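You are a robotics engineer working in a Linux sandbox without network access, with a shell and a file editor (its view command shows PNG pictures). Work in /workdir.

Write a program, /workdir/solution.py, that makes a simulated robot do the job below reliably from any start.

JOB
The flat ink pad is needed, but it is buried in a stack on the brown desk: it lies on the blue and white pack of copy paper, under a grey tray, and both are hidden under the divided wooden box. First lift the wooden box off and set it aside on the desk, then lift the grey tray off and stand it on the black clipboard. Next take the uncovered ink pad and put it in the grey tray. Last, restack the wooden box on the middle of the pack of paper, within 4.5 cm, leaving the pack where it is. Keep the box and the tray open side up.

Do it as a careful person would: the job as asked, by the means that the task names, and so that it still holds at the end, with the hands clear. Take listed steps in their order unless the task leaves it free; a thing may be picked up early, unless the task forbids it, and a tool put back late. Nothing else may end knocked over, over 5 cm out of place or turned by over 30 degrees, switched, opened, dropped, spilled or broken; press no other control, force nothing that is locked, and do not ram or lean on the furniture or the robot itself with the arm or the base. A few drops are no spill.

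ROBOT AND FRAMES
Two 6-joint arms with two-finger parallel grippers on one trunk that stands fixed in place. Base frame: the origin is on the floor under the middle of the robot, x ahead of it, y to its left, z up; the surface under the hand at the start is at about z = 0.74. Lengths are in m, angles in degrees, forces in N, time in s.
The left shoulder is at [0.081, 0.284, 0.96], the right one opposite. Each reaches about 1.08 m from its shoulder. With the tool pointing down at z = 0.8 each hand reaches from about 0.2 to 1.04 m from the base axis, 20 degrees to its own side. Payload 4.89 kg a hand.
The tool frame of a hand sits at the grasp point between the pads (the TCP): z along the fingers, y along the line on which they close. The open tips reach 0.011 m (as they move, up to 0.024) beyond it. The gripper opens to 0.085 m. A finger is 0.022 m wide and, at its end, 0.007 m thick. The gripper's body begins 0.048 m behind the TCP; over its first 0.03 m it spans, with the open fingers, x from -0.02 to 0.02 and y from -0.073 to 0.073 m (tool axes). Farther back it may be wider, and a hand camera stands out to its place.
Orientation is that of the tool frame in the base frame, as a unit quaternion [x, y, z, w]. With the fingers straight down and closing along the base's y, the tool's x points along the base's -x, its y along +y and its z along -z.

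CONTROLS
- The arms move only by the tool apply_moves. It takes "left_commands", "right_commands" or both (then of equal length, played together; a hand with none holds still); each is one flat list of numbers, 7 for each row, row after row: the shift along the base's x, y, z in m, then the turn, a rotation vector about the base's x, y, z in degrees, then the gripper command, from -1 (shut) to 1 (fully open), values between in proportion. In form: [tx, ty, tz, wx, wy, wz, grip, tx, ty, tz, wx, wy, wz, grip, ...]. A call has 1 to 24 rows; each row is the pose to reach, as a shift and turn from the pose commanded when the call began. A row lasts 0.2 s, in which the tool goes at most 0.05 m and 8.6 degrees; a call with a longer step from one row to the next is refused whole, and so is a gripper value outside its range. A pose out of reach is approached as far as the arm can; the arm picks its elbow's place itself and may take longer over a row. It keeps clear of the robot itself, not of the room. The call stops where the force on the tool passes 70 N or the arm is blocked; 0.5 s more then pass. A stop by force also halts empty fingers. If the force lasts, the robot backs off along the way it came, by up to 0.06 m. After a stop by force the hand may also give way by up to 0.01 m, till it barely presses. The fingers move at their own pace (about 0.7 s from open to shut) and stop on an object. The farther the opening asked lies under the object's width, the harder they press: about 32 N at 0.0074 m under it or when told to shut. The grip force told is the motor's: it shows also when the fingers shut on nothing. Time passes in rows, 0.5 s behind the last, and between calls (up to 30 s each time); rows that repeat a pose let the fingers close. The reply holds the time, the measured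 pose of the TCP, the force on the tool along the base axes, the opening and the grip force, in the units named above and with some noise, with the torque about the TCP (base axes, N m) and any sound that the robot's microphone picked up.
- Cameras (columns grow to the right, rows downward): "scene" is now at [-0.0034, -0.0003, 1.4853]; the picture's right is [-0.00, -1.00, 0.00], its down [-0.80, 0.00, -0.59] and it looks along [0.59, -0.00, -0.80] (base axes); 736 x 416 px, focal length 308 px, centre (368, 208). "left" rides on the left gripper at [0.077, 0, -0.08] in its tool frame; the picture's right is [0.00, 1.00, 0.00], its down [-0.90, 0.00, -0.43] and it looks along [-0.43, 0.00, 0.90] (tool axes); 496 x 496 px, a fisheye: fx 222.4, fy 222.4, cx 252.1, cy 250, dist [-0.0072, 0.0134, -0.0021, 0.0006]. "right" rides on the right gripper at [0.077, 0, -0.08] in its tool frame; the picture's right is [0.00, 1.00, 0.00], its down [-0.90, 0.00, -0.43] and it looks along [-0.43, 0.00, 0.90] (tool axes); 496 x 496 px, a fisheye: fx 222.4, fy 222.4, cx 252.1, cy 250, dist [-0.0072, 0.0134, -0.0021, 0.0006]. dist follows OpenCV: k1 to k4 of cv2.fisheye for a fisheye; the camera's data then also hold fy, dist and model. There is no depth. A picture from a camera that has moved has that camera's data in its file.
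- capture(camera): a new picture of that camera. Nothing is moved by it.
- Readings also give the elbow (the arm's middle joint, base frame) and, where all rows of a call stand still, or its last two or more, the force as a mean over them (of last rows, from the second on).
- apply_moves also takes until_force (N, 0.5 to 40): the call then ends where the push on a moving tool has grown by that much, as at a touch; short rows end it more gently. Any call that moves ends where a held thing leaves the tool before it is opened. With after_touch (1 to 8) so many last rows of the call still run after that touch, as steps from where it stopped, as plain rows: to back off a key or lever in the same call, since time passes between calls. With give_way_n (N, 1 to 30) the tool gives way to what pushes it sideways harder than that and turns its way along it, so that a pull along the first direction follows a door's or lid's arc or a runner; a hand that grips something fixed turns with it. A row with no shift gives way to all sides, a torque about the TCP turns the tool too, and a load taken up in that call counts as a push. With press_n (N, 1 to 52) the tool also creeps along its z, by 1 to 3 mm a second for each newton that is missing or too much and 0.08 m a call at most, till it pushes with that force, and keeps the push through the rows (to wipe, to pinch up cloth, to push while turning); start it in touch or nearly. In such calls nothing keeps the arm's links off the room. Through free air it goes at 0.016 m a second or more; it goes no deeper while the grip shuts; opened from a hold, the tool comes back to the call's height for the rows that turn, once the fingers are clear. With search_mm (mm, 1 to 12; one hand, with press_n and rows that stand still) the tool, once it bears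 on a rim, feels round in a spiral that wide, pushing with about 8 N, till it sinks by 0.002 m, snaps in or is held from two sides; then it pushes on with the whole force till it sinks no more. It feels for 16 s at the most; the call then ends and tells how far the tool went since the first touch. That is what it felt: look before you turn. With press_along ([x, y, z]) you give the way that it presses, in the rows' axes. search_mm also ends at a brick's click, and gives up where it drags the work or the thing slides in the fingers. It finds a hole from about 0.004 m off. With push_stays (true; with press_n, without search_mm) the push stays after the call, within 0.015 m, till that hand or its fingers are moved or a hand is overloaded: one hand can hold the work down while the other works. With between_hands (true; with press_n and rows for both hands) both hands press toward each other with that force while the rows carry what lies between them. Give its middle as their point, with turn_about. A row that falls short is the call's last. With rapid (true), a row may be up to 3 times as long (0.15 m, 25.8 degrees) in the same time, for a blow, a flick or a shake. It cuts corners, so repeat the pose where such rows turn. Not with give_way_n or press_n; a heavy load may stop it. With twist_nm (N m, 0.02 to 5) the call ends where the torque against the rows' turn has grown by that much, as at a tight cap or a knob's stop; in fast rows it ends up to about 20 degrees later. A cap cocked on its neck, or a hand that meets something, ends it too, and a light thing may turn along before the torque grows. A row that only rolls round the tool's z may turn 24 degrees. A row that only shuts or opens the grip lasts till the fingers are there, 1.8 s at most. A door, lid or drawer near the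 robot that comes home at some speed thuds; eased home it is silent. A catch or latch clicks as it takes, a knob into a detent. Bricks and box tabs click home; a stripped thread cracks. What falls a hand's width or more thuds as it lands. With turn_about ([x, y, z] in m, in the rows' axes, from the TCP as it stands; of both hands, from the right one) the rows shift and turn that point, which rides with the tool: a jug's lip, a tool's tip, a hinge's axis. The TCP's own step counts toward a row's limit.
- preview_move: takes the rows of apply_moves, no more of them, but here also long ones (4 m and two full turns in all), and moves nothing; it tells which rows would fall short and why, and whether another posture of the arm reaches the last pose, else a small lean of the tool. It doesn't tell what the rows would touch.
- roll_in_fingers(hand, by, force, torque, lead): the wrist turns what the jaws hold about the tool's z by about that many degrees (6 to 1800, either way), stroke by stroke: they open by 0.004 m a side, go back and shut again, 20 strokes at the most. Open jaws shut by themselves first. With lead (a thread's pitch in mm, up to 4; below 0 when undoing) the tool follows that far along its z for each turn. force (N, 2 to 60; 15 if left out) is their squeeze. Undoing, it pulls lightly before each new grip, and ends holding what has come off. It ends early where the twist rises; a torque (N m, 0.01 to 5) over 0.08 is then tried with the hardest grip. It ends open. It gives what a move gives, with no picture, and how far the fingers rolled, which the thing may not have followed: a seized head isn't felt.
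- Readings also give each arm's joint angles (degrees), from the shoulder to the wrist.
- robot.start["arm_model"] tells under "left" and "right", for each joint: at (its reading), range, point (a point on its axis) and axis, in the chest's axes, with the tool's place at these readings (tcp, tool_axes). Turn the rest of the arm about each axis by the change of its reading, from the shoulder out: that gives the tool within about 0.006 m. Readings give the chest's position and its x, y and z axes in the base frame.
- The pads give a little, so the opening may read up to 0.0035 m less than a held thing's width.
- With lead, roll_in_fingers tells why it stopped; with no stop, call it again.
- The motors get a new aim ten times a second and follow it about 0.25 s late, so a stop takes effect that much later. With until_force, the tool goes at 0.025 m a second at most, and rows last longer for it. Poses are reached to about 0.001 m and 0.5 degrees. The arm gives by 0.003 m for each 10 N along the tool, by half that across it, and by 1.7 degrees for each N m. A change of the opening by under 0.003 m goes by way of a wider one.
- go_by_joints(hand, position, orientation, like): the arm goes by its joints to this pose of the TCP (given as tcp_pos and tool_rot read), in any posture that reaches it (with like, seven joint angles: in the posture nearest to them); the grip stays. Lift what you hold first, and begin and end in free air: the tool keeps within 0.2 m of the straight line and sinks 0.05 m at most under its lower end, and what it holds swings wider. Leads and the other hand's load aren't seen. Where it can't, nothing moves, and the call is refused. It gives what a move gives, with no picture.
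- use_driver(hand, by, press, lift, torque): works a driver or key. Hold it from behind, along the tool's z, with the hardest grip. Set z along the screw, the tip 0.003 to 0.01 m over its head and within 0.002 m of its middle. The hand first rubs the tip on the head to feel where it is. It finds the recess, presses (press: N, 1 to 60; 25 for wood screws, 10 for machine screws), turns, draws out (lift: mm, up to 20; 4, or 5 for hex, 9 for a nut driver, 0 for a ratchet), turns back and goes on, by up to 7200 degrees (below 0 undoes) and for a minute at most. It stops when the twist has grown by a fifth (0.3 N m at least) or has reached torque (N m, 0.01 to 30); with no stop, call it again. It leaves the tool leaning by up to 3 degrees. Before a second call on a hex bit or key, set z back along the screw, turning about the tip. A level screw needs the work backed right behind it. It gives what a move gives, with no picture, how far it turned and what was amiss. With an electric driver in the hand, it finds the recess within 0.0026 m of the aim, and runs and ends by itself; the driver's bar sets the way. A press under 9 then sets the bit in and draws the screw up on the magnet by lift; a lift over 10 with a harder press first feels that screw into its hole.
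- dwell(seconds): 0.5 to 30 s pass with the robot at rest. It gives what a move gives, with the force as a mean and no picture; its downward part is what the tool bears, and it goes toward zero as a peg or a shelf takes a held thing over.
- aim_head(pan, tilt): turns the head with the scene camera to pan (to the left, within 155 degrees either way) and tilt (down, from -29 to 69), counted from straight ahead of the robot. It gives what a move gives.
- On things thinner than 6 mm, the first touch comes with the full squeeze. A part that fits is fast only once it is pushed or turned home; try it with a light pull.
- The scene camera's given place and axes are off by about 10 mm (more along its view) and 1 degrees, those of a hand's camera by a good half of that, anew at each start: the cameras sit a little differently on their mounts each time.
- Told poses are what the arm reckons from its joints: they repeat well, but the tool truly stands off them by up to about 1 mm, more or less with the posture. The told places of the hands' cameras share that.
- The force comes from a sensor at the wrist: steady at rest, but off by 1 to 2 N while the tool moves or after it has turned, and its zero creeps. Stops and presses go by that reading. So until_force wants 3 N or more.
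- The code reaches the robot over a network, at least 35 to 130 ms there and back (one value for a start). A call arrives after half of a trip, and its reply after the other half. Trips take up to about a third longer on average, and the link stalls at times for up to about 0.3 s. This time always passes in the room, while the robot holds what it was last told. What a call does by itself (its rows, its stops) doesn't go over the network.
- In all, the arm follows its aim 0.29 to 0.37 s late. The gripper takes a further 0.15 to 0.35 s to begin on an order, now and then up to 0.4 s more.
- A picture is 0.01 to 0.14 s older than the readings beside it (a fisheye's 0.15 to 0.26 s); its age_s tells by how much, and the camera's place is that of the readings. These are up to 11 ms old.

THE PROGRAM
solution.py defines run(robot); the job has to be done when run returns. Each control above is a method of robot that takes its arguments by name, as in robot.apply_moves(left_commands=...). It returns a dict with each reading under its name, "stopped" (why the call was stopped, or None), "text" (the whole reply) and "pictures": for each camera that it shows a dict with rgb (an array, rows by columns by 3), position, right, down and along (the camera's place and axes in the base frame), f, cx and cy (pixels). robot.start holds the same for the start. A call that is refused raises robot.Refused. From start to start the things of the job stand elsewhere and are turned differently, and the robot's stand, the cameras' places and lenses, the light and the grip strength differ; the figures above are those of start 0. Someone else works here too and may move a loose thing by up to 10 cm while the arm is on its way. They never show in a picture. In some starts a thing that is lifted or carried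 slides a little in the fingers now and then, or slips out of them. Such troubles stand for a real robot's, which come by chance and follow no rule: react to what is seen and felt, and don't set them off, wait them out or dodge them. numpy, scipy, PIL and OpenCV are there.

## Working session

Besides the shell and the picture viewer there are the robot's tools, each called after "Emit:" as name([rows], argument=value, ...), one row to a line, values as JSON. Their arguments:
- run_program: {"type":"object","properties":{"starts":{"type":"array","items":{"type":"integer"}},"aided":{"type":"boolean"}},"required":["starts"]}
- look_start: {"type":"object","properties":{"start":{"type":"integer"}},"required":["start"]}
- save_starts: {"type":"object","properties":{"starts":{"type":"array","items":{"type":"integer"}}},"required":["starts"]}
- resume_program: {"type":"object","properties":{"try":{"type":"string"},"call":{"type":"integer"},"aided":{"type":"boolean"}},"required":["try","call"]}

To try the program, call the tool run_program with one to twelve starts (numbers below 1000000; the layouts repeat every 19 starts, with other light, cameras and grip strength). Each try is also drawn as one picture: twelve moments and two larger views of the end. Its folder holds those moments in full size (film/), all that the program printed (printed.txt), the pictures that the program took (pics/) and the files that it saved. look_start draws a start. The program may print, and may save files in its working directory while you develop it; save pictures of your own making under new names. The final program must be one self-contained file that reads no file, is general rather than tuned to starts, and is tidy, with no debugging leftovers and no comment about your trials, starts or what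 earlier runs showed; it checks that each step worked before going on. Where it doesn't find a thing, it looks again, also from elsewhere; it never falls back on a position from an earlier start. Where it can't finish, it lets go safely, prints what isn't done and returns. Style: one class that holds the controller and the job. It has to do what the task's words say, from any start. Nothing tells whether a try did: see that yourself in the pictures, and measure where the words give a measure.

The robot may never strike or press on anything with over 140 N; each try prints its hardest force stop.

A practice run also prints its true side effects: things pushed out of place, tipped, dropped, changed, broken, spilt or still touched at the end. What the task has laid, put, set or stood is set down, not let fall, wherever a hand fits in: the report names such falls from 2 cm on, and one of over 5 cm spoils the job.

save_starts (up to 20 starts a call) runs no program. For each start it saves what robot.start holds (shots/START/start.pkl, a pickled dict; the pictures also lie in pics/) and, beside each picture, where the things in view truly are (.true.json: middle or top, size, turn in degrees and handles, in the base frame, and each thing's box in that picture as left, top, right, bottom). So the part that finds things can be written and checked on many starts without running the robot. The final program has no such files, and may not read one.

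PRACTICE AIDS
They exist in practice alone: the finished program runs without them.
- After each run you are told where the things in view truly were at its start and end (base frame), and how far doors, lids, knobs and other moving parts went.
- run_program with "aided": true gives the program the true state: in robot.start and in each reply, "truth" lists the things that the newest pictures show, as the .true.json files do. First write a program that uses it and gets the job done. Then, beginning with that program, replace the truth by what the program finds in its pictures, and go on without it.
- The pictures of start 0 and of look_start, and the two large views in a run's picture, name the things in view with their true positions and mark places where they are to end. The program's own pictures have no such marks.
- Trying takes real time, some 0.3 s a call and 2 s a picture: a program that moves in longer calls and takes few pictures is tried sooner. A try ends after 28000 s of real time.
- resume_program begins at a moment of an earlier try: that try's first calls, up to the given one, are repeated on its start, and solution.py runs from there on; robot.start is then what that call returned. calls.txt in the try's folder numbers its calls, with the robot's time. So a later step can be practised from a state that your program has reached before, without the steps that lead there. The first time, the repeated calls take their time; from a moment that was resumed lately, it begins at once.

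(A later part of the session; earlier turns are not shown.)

```bash
cd /workdir/dev; cat build.py wrap_dev.py d2.py data.py; ls ../runs
```

```text
import sys,re
s=''.join(open(f'/workdir/dev/{f}.py').read() for f in ('v1_core','v2_find','v3_job'))
if len(sys.argv)>1:
    s+=f"\nDROPS={dict(zip(['place_on_desk','place_on_clipboard','place_in_tray','place_on_pack'],map(int,sys.argv[1])))}\nSPAN={sys.argv[2] if len(sys.argv)>2 else (0.2,0.9)}\n"+open('/workdir/dev/wrap_dev.py').read()
else: s=''.join(l for l in s.splitlines(True) if '# DEV' not in l)
open('/workdir/solution.py','w').write(s); compile(s,'solution.py','exec'); print(len(s.splitlines()),'lines')


# ================= dev wrapper
import builtins, pickle, time, traceback
def log(*a): builtins.print(*a, file=open('log.txt', 'a'))
def print(*a): log('>>', *a); builtins.print(*a) if not a[0].startswith('Done') else None
def show(T): return None if T is None else f"{T[:3,3].round(4)} yaw {yaw_of(T):.1f} tilt {tilt_of(T):.1f}"
NAMES = {'box': 'divided box', 'tray': 'ball tray', 'ink pad': 'ink pad', 'clipboard': 'clipboard', 'pack': 'ream of paper'}
class Spy:
    def __init__(s, robot): s.r = robot; s.start = robot.start; s.Refused = robot.Refused; s.truth = {}; s.pic = None; s.drop = None
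    def note(s, r):
        t = r.get('truth') or []
        for x in (t.get('things', []) if isinstance(t, dict) else t): s.truth[x['name']] = x
        return r
    def dwell(s, **k): return s.r.dwell(**k)
    def capture(s, **k): r = s.note(s.r.capture(**k)); s.pic = r['pictures']['left']; return r
    def apply_moves(s, **k):
        h = 'left' if 'left_commands' in k else 'right'
        rows = np.array(k[h + '_commands']).reshape(-1, 7)
        if s.drop is not None and norm(rows[-1, :2]) > 0.03:
            n = max(1, int(round(len(rows) * s.drop))); rows = rows[:n + 1].copy(); rows[max(0, n - 1):, 6] = 1 if rows[0, 6] > 0 else -0.3; s.drop = None
            r = s.r.apply_moves(left_commands=rows.ravel().tolist()); log('  INJECTED DROP')
            r = dict(s.r.apply_moves(left_commands=[0, 0, 0.03, 0, 0, 0, rows[-1, 6], 0, 0, 0.06, 0, 0, 0, rows[-1, 6]])); r['left_grip_width'] = 0.0; r['stopped'] = 'injected'
            return r
        r = s.r.apply_moves(**k)
        log(f"    {h[0]} t{r['t']} n{len(rows)} {r[h+'_tcp_pos']} F{r[h+'_wrist_force']} w{r[h+'_grip_width']} {r[h+'_grasp_force']} {(r['stopped'] or '')[:90]}")
        return r
class Dev(Job):
    def __init__(s, robot): super().__init__(robot); s.shots = []; s.events = []; s.dropped = {}; s.rng = np.random.default_rng()
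    def capture(s, hidden_by=(), margin=0.003):
        v = super().capture(hidden_by, margin)
        s.shots.append(dict(pic=s.robot.pic, usable=v.usable, mount=s.mount, gain=s.gain, truth=dict(s.robot.truth), tool=s.tool(), width=s.state['left_grip_width'], poses=dict(s.poses)))
        v.index = len(s.shots) - 1
        return v
    def is_unmoved(s, name):
        r = super().is_unmoved(name); log('  unmoved', name, r); s.events.append(('hover', name, [len(s.shots) - 1], s.poses[name])); return r
    def put(s, name, find_place, **k): s.step = find_place.__name__; log('PUT', name, s.step); return super().put(name, find_place, **k)
    def carry(s, name, place):
        log('  carry', name, show(place))
        if s.dropped.get(s.step, 0) < DROPS.get(s.step, 0) and distance(place, s.poses[name]) > 0.05:
            s.dropped[s.step] = s.dropped.get(s.step, 0) + 1; s.robot.drop = s.rng.uniform(*SPAN)
        r = super().carry(name, place); s.robot.drop = None; log('  carried', r); return r
def run(robot):
    job = Dev(Spy(robot))
    def spy(name, fn):
        def find(views, *a):
            t0 = time.process_time(); T = fn(views, *a); t = job.robot.truth.get(NAMES.get(name)); err = ''
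            if t and T is not None: err = f"err {((T[:3,3]-t['centre'])*1e3).round(1)} {wrap(yaw_of(T)-t['yaw'],360 if name in ('ink pad','clipboard') else 180):.1f} truetilt {t['tilt']}"
            elif t: err = f"TRUE {t['centre']} {t['yaw']} {t['tilt']}"
            log('  find', name, [v.index for v in views], show(T), np.array(best_fit.last).ravel()[:4], err, f"{time.process_time()-t0:.1f}s")
            job.events.append(('find', name, [v.index for v in views], T, a)); return T
        return find
    for name, thing in THINGS.items(): thing.find = spy(name, thing.find)
    globals()['find_free_desk'] = spy('desk', find_free_desk)
    try: job.run()
    finally: pickle.dump((job.shots, job.events), open('data.pkl', 'wb'))
import pickle,sys,cv2,glob,os,time,numpy as np
sys.path.insert(0,'/workdir/dev'); from sheet import sheet
np.set_printoptions(suppress=True,linewidth=200); cv2.setNumThreads(1)
for _f in sorted(glob.glob('/workdir/dev/v[123]_*.py')): exec(compile(open(_f).read(),_f,'exec'))
NAMES = {'box': 'divided box', 'tray': 'ball tray', 'ink pad': 'ink pad', 'clipboard': 'clipboard', 'pack': 'ream of paper'}
def files(pat='*'): return sorted(glob.glob(f'/workdir/runs/{pat}/data.pkl'))
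def name(f): return f.split('/')[-2].replace('_start','/')
def mk(s):
    v=make_view(s['pic'],s['mount'],s['gain']); v.usable=s['usable']; v.shot=s; return v
def cases(f,what,kind='find'):
    S,E=pickle.load(open(f,'rb'))
    for e in E:
        if e[0]==kind and e[1]==what: yield SimpleNamespace(id=f"{name(f)}:{e[2][0]}",views=[mk(S[i]) for i in e[2]],old=e[3],truth=S[e[2][-1]]['truth'].get(NAMES.get(what)),args=e[4] if len(e)>4 else (),all=S[e[2][-1]]['truth'])
def case(id,what,kind='find'):
    return [c for c in cases('/workdir/runs/'+id.split(':')[0].replace('/','_start')+'/data.pkl',what,kind) if c.id==id][0]
def pic(v,text='',gamma=0.7):
    im=np.uint8(np.clip(v.rgb/255,0,1)**gamma*255)[...,::-1].copy(); im[v.usable==0]=im[v.usable==0]//2+np.uint8([40,0,40])
    cv2.putText(im,text,(2,16),0,.6,(0,255,0),1); return im
def draw(im,v,T,edges,col=(0,255,0)):
    if T is not None:
        for e in edges(v,T,2.5):
            for p in project(v,transform(T,e[0][0])): cv2.circle(im,tuple(np.int32(np.clip(p,-999,999).round())),0,col,-1)
    return im
def err(T,t,per=180): return np.r_[(T[:3,3]-t['centre'])*1e3,wrap(yaw_of(T)-t['yaw'],per),tilt_of(T)-t['tilt']].round(1)
import pickle,sys,cv2,glob,os,numpy as np
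sys.path.insert(0,'/workdir/dev'); from sheet import sheet
np.set_printoptions(suppress=True,linewidth=200)
for _f in sorted(glob.glob('/workdir/dev/v[12]_*.py')): exec(compile(open(_f).read(),_f,'exec'))
FILES=sorted(glob.glob('/workdir/runs/01[02]_*/shots.pkl'))
def name(f): return f.split('_start')[1].split('/')[0]
def tpose(t,z=None):
    T=frame(t['centre'],t['yaw'])
    if t['tilt'] in (5,6) and t['centre'][2]>0.82: T=T@nudge([0,0,0,np.radians(-5.8),0,0])
    if t['name']=='clipboard': T[2,3]=0.742
    return T
def tool(st):
    T=frame(st['left_tcp_pos']); T[:3,:3]=Rotation.from_quat(st['left_tool_rot']).as_matrix(); return T
def gshape(w):
    tip=0.011 if w>0.083 else 0.024
    return (((0,w/2+0.004,tip-0.02),(0.011,0.004,0.02)),((0,-w/2-0.004,tip-0.02),(0.011,0.004,0.02)),((0,0,tip-0.085),(0.02,0.075,0.05)))
def gain_of(f): return white_balance({'rgb':cv2.imread(f.replace('shots.pkl','pics/000_left.png'))[...,::-1]})
def mk(s,mount,gain,m=0.003): return without(make_view(s[2],mount,gain),tool(s[4]),gshape(s[4]['left_grip_width']),m)
def load(f):
    S=pickle.load(open(f,'rb')); cf=f.replace('/runs/','/dev/cal_').replace('/shots','')
    if not os.path.exists(cf):
        g=gain_of(f); pickle.dump((fit_mount([mk(s,np.eye(4),g,0.012) for s in S[:6]],tpose(S[0][3]['divided box']))[0],g),open(cf,'wb'))
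    m,g=pickle.load(open(cf,'rb'))
    return [(s[0],mk(s,m,g),{k:tpose(t) for k,t in s[3].items() if 'yaw' in t},s) for s in S if s[1]=='left']
def perr(T,G,per=180): return np.r_[(T[:3,3]-G[:3,3])*1e3,wrap(yaw_of(T)-yaw_of(G),per),tilt_of(inv(G)@T)].round(1)
002_start5
003_start0
004_start0
005_start0
006_start0
007_start0
008_start0
009_start0
010_start11
010_start12
010_start17
010_start2
010_start5
010_start7
012_start19
012_start22
012_start23
012_start24
012_start26
012_start27
012_start28
012_start29
012_start32
012_start34
012_start37
012_start63
013_start19
014_start19
015_start19
015_start5
016_start12
016_start27
016_start5
017_start1
017_start13
017_start16
017_start3
017_start6
017_start9
```

```bash
cd /workdir/dev; cat t1.py t2.py sheet.py; grep -v '^    ' ../runs/016_start12/log.txt; cat ../runs/016_start12/log.txt | sed -n 60,140p
```

```text
from data import *
from multiprocessing import Pool
cv2.setNumThreads(1)
def one(f):
    D=load(f); out=[]
    for d in [D[4],[d for d in D if d[0]=='tray'][0],[d for d in D if d[0]=='pad'][0],[d for d in D if d[0]=='ream'][0],[d for d in D if d[0]=='end'][0]]:
        t=d[2]; v=without(d[1],t['divided box'],BOX)
        if 'ball tray' in t and d[0]!='cal': v=without(v,t['ball tray'],TRAY)
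        find_pack([v]); T=find_pack.pose
        out.append(f"{abs(perr(T,t['ream of paper'],360)).max()} {np.array(best_fit.last)[:3].round(2)}")
    return name(f)+' '+' | '.join(out)
with Pool(2) as p: print('\n'.join(p.map(one,FILES)))
from d2 import *
for f in files('01[67]*'):
    for c in cases(f,'pack'):
        find_pack(c.views); print(c.id,err(find_pack.pose,c.truth,360),np.array(best_fit.last))
import sys,cv2,numpy as np
def sheet(ims,out,cols=3,scale=1):
    h=max(i.shape[0] for i in ims); w=max(i.shape[1] for i in ims)
    ims=[cv2.copyMakeBorder(i,0,h-i.shape[0],0,w-i.shape[1],0) for i in ims]
    while len(ims)%cols: ims.append(ims[0]*0)
    a=np.vstack([np.hstack(ims[i:i+cols]) for i in range(0,len(ims),cols)])
    if scale!=1: a=cv2.resize(a,None,fx=scale,fy=scale,interpolation=cv2.INTER_AREA if scale<1 else cv2.INTER_CUBIC)
    cv2.imwrite(out,a)
if __name__=='__main__':
    ims=[]
    for f in sys.argv[3:]:
        im=cv2.imread(f); cv2.putText(im,f.split('/')[-1][:-4],(2,14),0,.5,(0,255,0),1); ims.append(im)
    sheet(ims,'v/t.png',int(sys.argv[1]),float(sys.argv[2]))
  find box [0, 1] [0.5518 0.1366 0.8973] yaw -0.1 tilt 5.2 [1. 1. 1. 1.] err [-3.2 -0.4  5.3] -0.1 truetilt 6 0.9s
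  find box [2, 3] [0.5535 0.1355 0.8967] yaw 179.9 tilt 5.3 [0.995 0.995 0.995 0.995] err [-1.5 -1.5  4.7] -0.1 truetilt 6 0.9s
PUT box place_on_desk
  find box [10, 11] [0.5551 0.137  0.8928] yaw 179.9 tilt 5.5 [0.99  0.987 0.987 0.987] err [ 0.1 -0.   0.8] -0.1 truetilt 6 0.8s
  find desk [12, 13] [ 0.5235 -0.1195  0.74  ] yaw 87.0 tilt 0.0 [0.045 0.025 0.025 0.021]  0.9s
  unmoved box True
  carry box [ 0.5235 -0.1195  0.789 ] yaw -93.0 tilt 0.0
  carried True
  find box [15, 16] [ 0.5226 -0.1181  0.7899] yaw 86.4 tilt 1.0 [1. 1. 1. 1.] err [-0.4  0.9  0.9] -0.6 truetilt 0 1.1s
>> Done: set the wooden box aside on the desk
PUT tray place_on_clipboard
  find tray [17, 18] [0.5515 0.1323 0.8244] yaw -0.2 tilt 6.0 [0.89  0.881 0.47  0.31 ] err [ 1.5  0.3 -0.6] -0.2 truetilt 6 2.7s
  find clipboard [19, 20] [0.5858 0.3968 0.7421] yaw -144.7 tilt 0.1 [0.874 0.874 0.872 0.45 ] err [ 0.8  0.8 -3.9] -0.7 truetilt 0 3.2s
  find clipboard [21, 22] [0.5853 0.397  0.7436] yaw -144.8 tilt 0.1 [0.879 0.879 0.878 0.461] err [ 0.3  1.  -2.4] -0.8 truetilt 0 2.9s
  unmoved tray True
  carry tray [0.6148 0.4178 0.763 ] yaw -54.8 tilt 0.1
  carried True
  find tray [24, 25] [0.6156 0.4192 0.7609] yaw 125.5 tilt 1.1 [0.931 0.559 0.516 0.489] err [ 1.6  1.2 -0.1] 0.5 truetilt 0 2.9s
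  find clipboard [26, 27] [0.5843 0.3967 0.7424] yaw -144.6 tilt 0.0 [0.881 0.879 0.879 0.518] err [-0.7  0.7 -3.6] -0.6 truetilt 0 3.0s
>> Done: stand the grey tray on the clipboard
PUT ink pad place_in_tray
  find ink pad [28, 29] [0.5501 0.1302 0.8   ] yaw -0.5 tilt 1.7 [0.99  0.99  0.545 0.545] err [ 0.1  0.2 -0. ] -0.5 truetilt 0 0.5s
  find tray [30, 31] [0.6156 0.4189 0.7612] yaw 125.5 tilt 0.9 [0.944 0.527 0.455 0.323] err [1.6 0.9 0.2] 0.5 truetilt 0 2.9s
  unmoved ink pad True
  carry ink pad [0.6156 0.4189 0.7567] yaw -54.5 tilt 0.0
  carried True
  find ink pad [33, 34] [0.6167 0.4188 0.7582] yaw -54.6 tilt 3.3 [0.998 0.998 0.862 0.857] err [-0.3 -0.2  1.2] -0.6 truetilt 0 0.5s
  find tray [35, 36] [0.6157 0.4189 0.761 ] yaw 125.4 tilt 1.0 [0.903 0.567 0.402 0.287] err [ 1.7  0.9 -0. ] 0.4 truetilt 0 2.8s
>> Done: put the ink pad in the tray
PUT box place_on_pack
  find box [37, 38] [ 0.5227 -0.118   0.7898] yaw 86.4 tilt 0.9 [0.992 0.992 0.992 0.99 ] err [-0.3  1.   0.8] -0.6 truetilt 0 1.1s
  find pack [39, 40] [0.4999 0.1304 0.7682] yaw -0.1 tilt 0.1 [1.66 1.  ] err [-0.1  0.4  2.2] -0.1 truetilt 0 1.3s
  unmoved box True
  carry box [0.4998 0.1304 0.8432] yaw 89.9 tilt 0.1
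  carried True
  find box [42, 43] [0.4988 0.1303 0.8437] yaw 89.7 tilt 0.4 [1. 1. 1. 1.] err [-1.2  0.3  2.7] -0.3 truetilt 0 0.9s
  find pack [44, 45] None [0.51 0.46] TRUE [0.5, 0.13, 0.766] 0.0 0 1.5s
>> Done: restack the box on the pack of paper
PUT tray place_on_clipboard
  find tray [46, 47] [0.6159 0.4192 0.7605] yaw 125.4 tilt 1.4 [0.931 0.309 0.289 0.224] err [ 1.9  1.2 -0.5] 0.4 truetilt 0 2.5s
  find clipboard [48, 49] [0.5841 0.3972 0.742 ] yaw -144.5 tilt 0.0 [0.882 0.881 0.88  0.857] err [-0.9  1.2 -4. ] -0.5 truetilt 0 3.3s
PUT ink pad place_in_tray
  find ink pad [50, 51] [0.6168 0.4187 0.7592] yaw -54.6 tilt 3.3 [1.    1.    0.826 0.821] err [-0.2 -0.3  2.2] -0.6 truetilt 0 0.6s
  find tray [52, 53] [0.6151 0.4197 0.7605] yaw 125.3 tilt 1.5 [0.873 0.364 0.351 0.331] err [ 1.1  1.7 -0.5] 0.3 truetilt 0 2.9s
>> The job is done.
    l t134.7 n3 [0.5952, 0.2781, 0.9422] F[1.9, 8.0, -3.0] w0.0847 0.1 
  find clipboard [21, 22] [0.5853 0.397  0.7436] yaw -144.8 tilt 0.1 [0.879 0.879 0.878 0.461] err [ 0.3  1.  -2.4] -0.8 truetilt 0 2.9s
    l t143.3 n19 [0.4766, 0.1414, 0.9421] F[0.1, 0.0, -0.2] w0.0341 0.1 
    l t144.2 n1 [0.477, 0.1404, 0.9126] F[0.3, -0.3, 0.2] w0.0341 0.0 
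  unmoved tray True
    l t149.8 n18 [0.4732, 0.1347, 0.8425] F[-0.2, 0.2, -0.1] w0.0341 0.0 
    l t151.3 n1 [0.4734, 0.1345, 0.8439] F[-0.4, 1.1, 2.8] w0.0033 26.5 
  carry tray [0.6148 0.4178 0.763 ] yaw -54.8 tilt 0.1
    l t152.8 n3 [0.4732, 0.1339, 0.8781] F[0.0, 0.5, -2.4] w0.0029 26.4 
    l t156.2 n13 [0.5698, 0.4826, 0.8794] F[0.8, 3.1, -2.6] w0.0029 26.4 
    l t160.9 n20 [0.5695, 0.483, 0.8014] F[0.1, 0.2, -1.1] w0.0029 26.5 
    l t163.2 n11 [0.5697, 0.4824, 0.779] F[-0.6, -0.5, 0.4] w0.0029 26.3 stopped in row 8 (left hand): the force on the tool changed by as much as was asked; the c
    l t164.7 n1 [0.569, 0.4818, 0.779] F[-0.1, 0.4, -0.6] w0.0341 0.0 
    l t166.2 n4 [0.5691, 0.4829, 0.8489] F[-0.4, 0.1, -0.7] w0.0341 0.0 
  carried True
    l t167.4 n2 [0.569, 0.4829, 0.9035] F[0.3, 0.1, -0.7] w0.0341 0.1 
    l t170.5 n12 [0.6131, 0.3528, 0.9033] F[1.4, 6.0, -2.2] w0.0851 0.0 
    l t173.1 n3 [0.7069, 0.357, 0.9038] F[1.2, 5.9, -2.3] w0.0851 0.1 
  find tray [24, 25] [0.6156 0.4192 0.7609] yaw 125.5 tilt 1.1 [0.931 0.559 0.516 0.489] err [ 1.6  1.2 -0.1] 0.5 truetilt 0 2.9s
    l t178.1 n1 [0.7064, 0.357, 0.9433] F[1.4, 5.6, -2.5] w0.0851 0.1 
    l t180.1 n6 [0.5008, 0.2736, 0.9443] F[1.3, 6.3, -2.4] w0.0851 0.0 
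    l t182.6 n3 [0.5948, 0.279, 0.9434] F[1.6, 6.0, -2.5] w0.0851 0.0 
  find clipboard [26, 27] [0.5843 0.3967 0.7424] yaw -144.6 tilt 0.0 [0.881 0.879 0.879 0.518] err [-0.7  0.7 -3.6] -0.6 truetilt 0 3.0s
>> Done: stand the grey tray on the clipboard
PUT ink pad place_in_tray
    l t189.0 n7 [0.6032, 0.0719, 0.9442] F[0.2, 2.6, -1.2] w0.0851 0.0 
    l t190.1 n2 [0.6038, 0.0718, 0.8888] F[0.6, 2.1, -1.1] w0.0851 0.0 
    l t192.7 n3 [0.6532, 0.1526, 0.8896] F[0.5, 2.0, -1.1] w0.0851 0.1 
  find ink pad [28, 29] [0.5501 0.1302 0.8   ] yaw -0.5 tilt 1.7 [0.99  0.99  0.545 0.545] err [ 0.1  0.2 -0. ] -0.5 truetilt 0 0.5s
    l t195.3 n1 [0.6531, 0.1524, 0.9012] F[0.6, 2.2, -1.5] w0.0851 0.0 
    l t197.4 n7 [0.6134, 0.3537, 0.901] F[1.2, 5.8, -2.5] w0.0851 0.0 
    l t199.9 n3 [0.7077, 0.3593, 0.9006] F[1.1, 6.1, -2.2] w0.0851 0.0 
  find tray [30, 31] [0.6156 0.4189 0.7612] yaw 125.5 tilt 0.9 [0.944 0.527 0.455 0.323] err [1.6 0.9 0.2] 0.5 truetilt 0 2.9s
    l t206.4 n8 [0.5494, 0.0942, 0.9011] F[0.6, 2.7, -1.4] w0.0851 0.1 
    l t207.8 n2 [0.55, 0.0943, 0.8689] F[0.7, 2.4, -1.0] w0.0851 0.1 
  unmoved ink pad True
    l t213.3 n18 [0.5492, 0.0957, 0.8054] F[-0.1, -0.4, 0.5] w0.0851 0.2 stopped in row 18 (left hand): the force on the tool changed by as much as was asked; the 
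    l t214.2 n1 [0.5492, 0.0959, 0.8102] F[0.3, -0.1, -0.4] w0.0851 0.0 
    l t215.5 n1 [0.5492, 0.0959, 0.8104] F[0.1, 0.2, -0.3] w0.0759 30.6 
  carry ink pad [0.6156 0.4189 0.7567] yaw -54.5 tilt 0.0
    l t216.7 n2 [0.5491, 0.0959, 0.8381] F[0.1, -0.2, -1.7] w0.0759 30.7 
    l t219.6 n11 [0.5875, 0.4002, 0.8382] F[0.6, 3.0, -2.5] w0.0759 30.6 
    l t224.3 n20 [0.5885, 0.3994, 0.7679] F[0.1, -0.1, -0.1] w0.0759 30.8 stopped in row 20 (left hand): the force on the tool changed by as much as was asked; the 
    l t225.7 n1 [0.5886, 0.3994, 0.7682] F[0.1, 0.6, 0.3] w0.0851 0.1 
    l t227.2 n4 [0.5879, 0.3992, 0.8385] F[0.3, 0.2, -0.6] w0.0851 0.1 
  carried True
    l t228.3 n2 [0.588, 0.3994, 0.883] F[0.2, 0.4, -0.1] w0.0851 0.0 
    l t229.4 n2 [0.5982, 0.3416, 0.8844] F[0.0, 0.2, 0.5] w0.0851 0.1 
    l t232.0 n3 [0.6925, 0.3477, 0.8848] F[0.1, 0.1, 0.3] w0.0851 0.1 
  find ink pad [33, 34] [0.6167 0.4188 0.7582] yaw -54.6 tilt 3.3 [0.998 0.998 0.862 0.857] err [-0.3 -0.2  1.2] -0.6 truetilt 0 0.5s
    l t234.7 n1 [0.6922, 0.3479, 0.9014] F[0.1, -0.1, -0.1] w0.0851 0.0 
    l t235.8 n2 [0.6138, 0.3535, 0.9009] F[0.3, 0.2, 0.7] w0.0851 0.1 
    l t238.3 n3 [0.7077, 0.3595, 0.9013] F[-0.1, 0.1, 0.4] w0.0851 0.1 
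  find tray [35, 36] [0.6157 0.4189 0.761 ] yaw 125.4 tilt 1.0 [0.903 0.567 0.402 0.287] err [ 1.7  0.9 -0. ] 0.4 truetilt 0 2.8s
>> Done: put the ink pad in the tray
PUT box place_on_pack
    l t243.7 n3 [0.7066, 0.3593, 0.9996] F[-0.1, 0.1, -0.1] w0.0851 0.0 
    l t247.4 n15 [0.4803, -0.1678, 0.9997] F[1.3, 2.6, -0.3] w0.0851 0.1 
    l t249.9 n3 [0.556, -0.2222, 0.9997] F[0.6, 2.2, -0.8] w0.0851 0.1 
  find box [37, 38] [ 0.5227 -0.118   0.7898] yaw 86.4 tilt 0.9 [0.992 0.992 0.992 0.99 ] err [-0.3  1.   0.8] -0.6 truetilt 0 1.1s
    l t253.2 n1 [0.5557, -0.222, 1.026] F[0.9, 2.4, -0.7] w0.0851 0.0 
    l t255.5 n8 [0.5095, 0.0784, 1.0255] F[1.1, 1.9, -0.4] w0.0851 0.1 
    l t258.0 n3 [0.5897, 0.0278, 1.0263] F[1.1, 1.9, -0.7] w0.0851 0.1 
  find pack [39, 40] [0.4999 0.1304 0.7682] yaw -0.1 tilt 0.1 [1.66 1.  ] err [-0.1  0.4  2.2] -0.1 truetilt 0 1.3s
    l t265.3 n20 [0.5302, -0.0987, 1.0262] F[-1.5, -7.5, 3.2] w0.0451 0.0 
    l t266.6 n3 [0.5217, -0.1175, 1.0262] F[-2.1, -8.2, 3.0] w0.0451 0.0 
    l t268.4 n5 [0.5211, -0.1177, 0.8797] F[-2.3, -8.2, 3.6] w0.0451 0.1 
  unmoved box True
    l t274.0 n18 [0.5222, -0.1178, 0.8102] F[-0.3, 0.0, 0.0] w0.0451 0.0 
    l t275.7 n1 [0.5224, -0.1178, 0.8103] F[1.0, -0.6, -0.2] w0.0079 30.7 
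  carry box [0.4998 0.1304 0.8432] yaw 89.9 tilt 0.1
    l t277.6 n6 [0.5225, -0.1179, 0.8864] F[-0.1, 0.1, -6.6] w0.0079 30.6 
    l t280.1 n9 [0.4996, 0.1312, 0.886] F[0.3, -0.2, -6.2] w0.0079 31.0 
    l t282.1 n11 [0.4998, 0.1308, 0.8692] F[-0.8, -0.3, -4.2] w0.0079 31.0 stopped in row 7 (left hand): the force on the tool changed by as much as was asked; the c
    l t283.7 n1 [0.4998, 0.1308, 0.8693] F[-0.4, -0.3, 0.7] w0.0449 0.0 
    l t285.2 n4 [0.4996, 0.1307, 0.9388] F[-0.7, -0.3, -0.2] w0.0449 0.1 
  carried True
    l t286.5 n3 [0.4999, 0.131, 1.0592] F[-0.1, -0.1, 0.2] w0.0449 0.0 
    l t288.3 n2 [0.5401, 0.1822, 1.0584] F[-0.3, -0.1, 0.6] w0.0847 0.1 
    l t290.8 n3 [0.461, 0.2332, 1.0583] F[-0.1, 0.1, 0.2] w0.0847 0.2 
  find box [42, 43] [0.4988 0.1303 0.8437] yaw 89.7 tilt 0.4 [1. 1. 1. 1.] err [-1.2  0.3  2.7] -0.3 truetilt 0 0.9s
```

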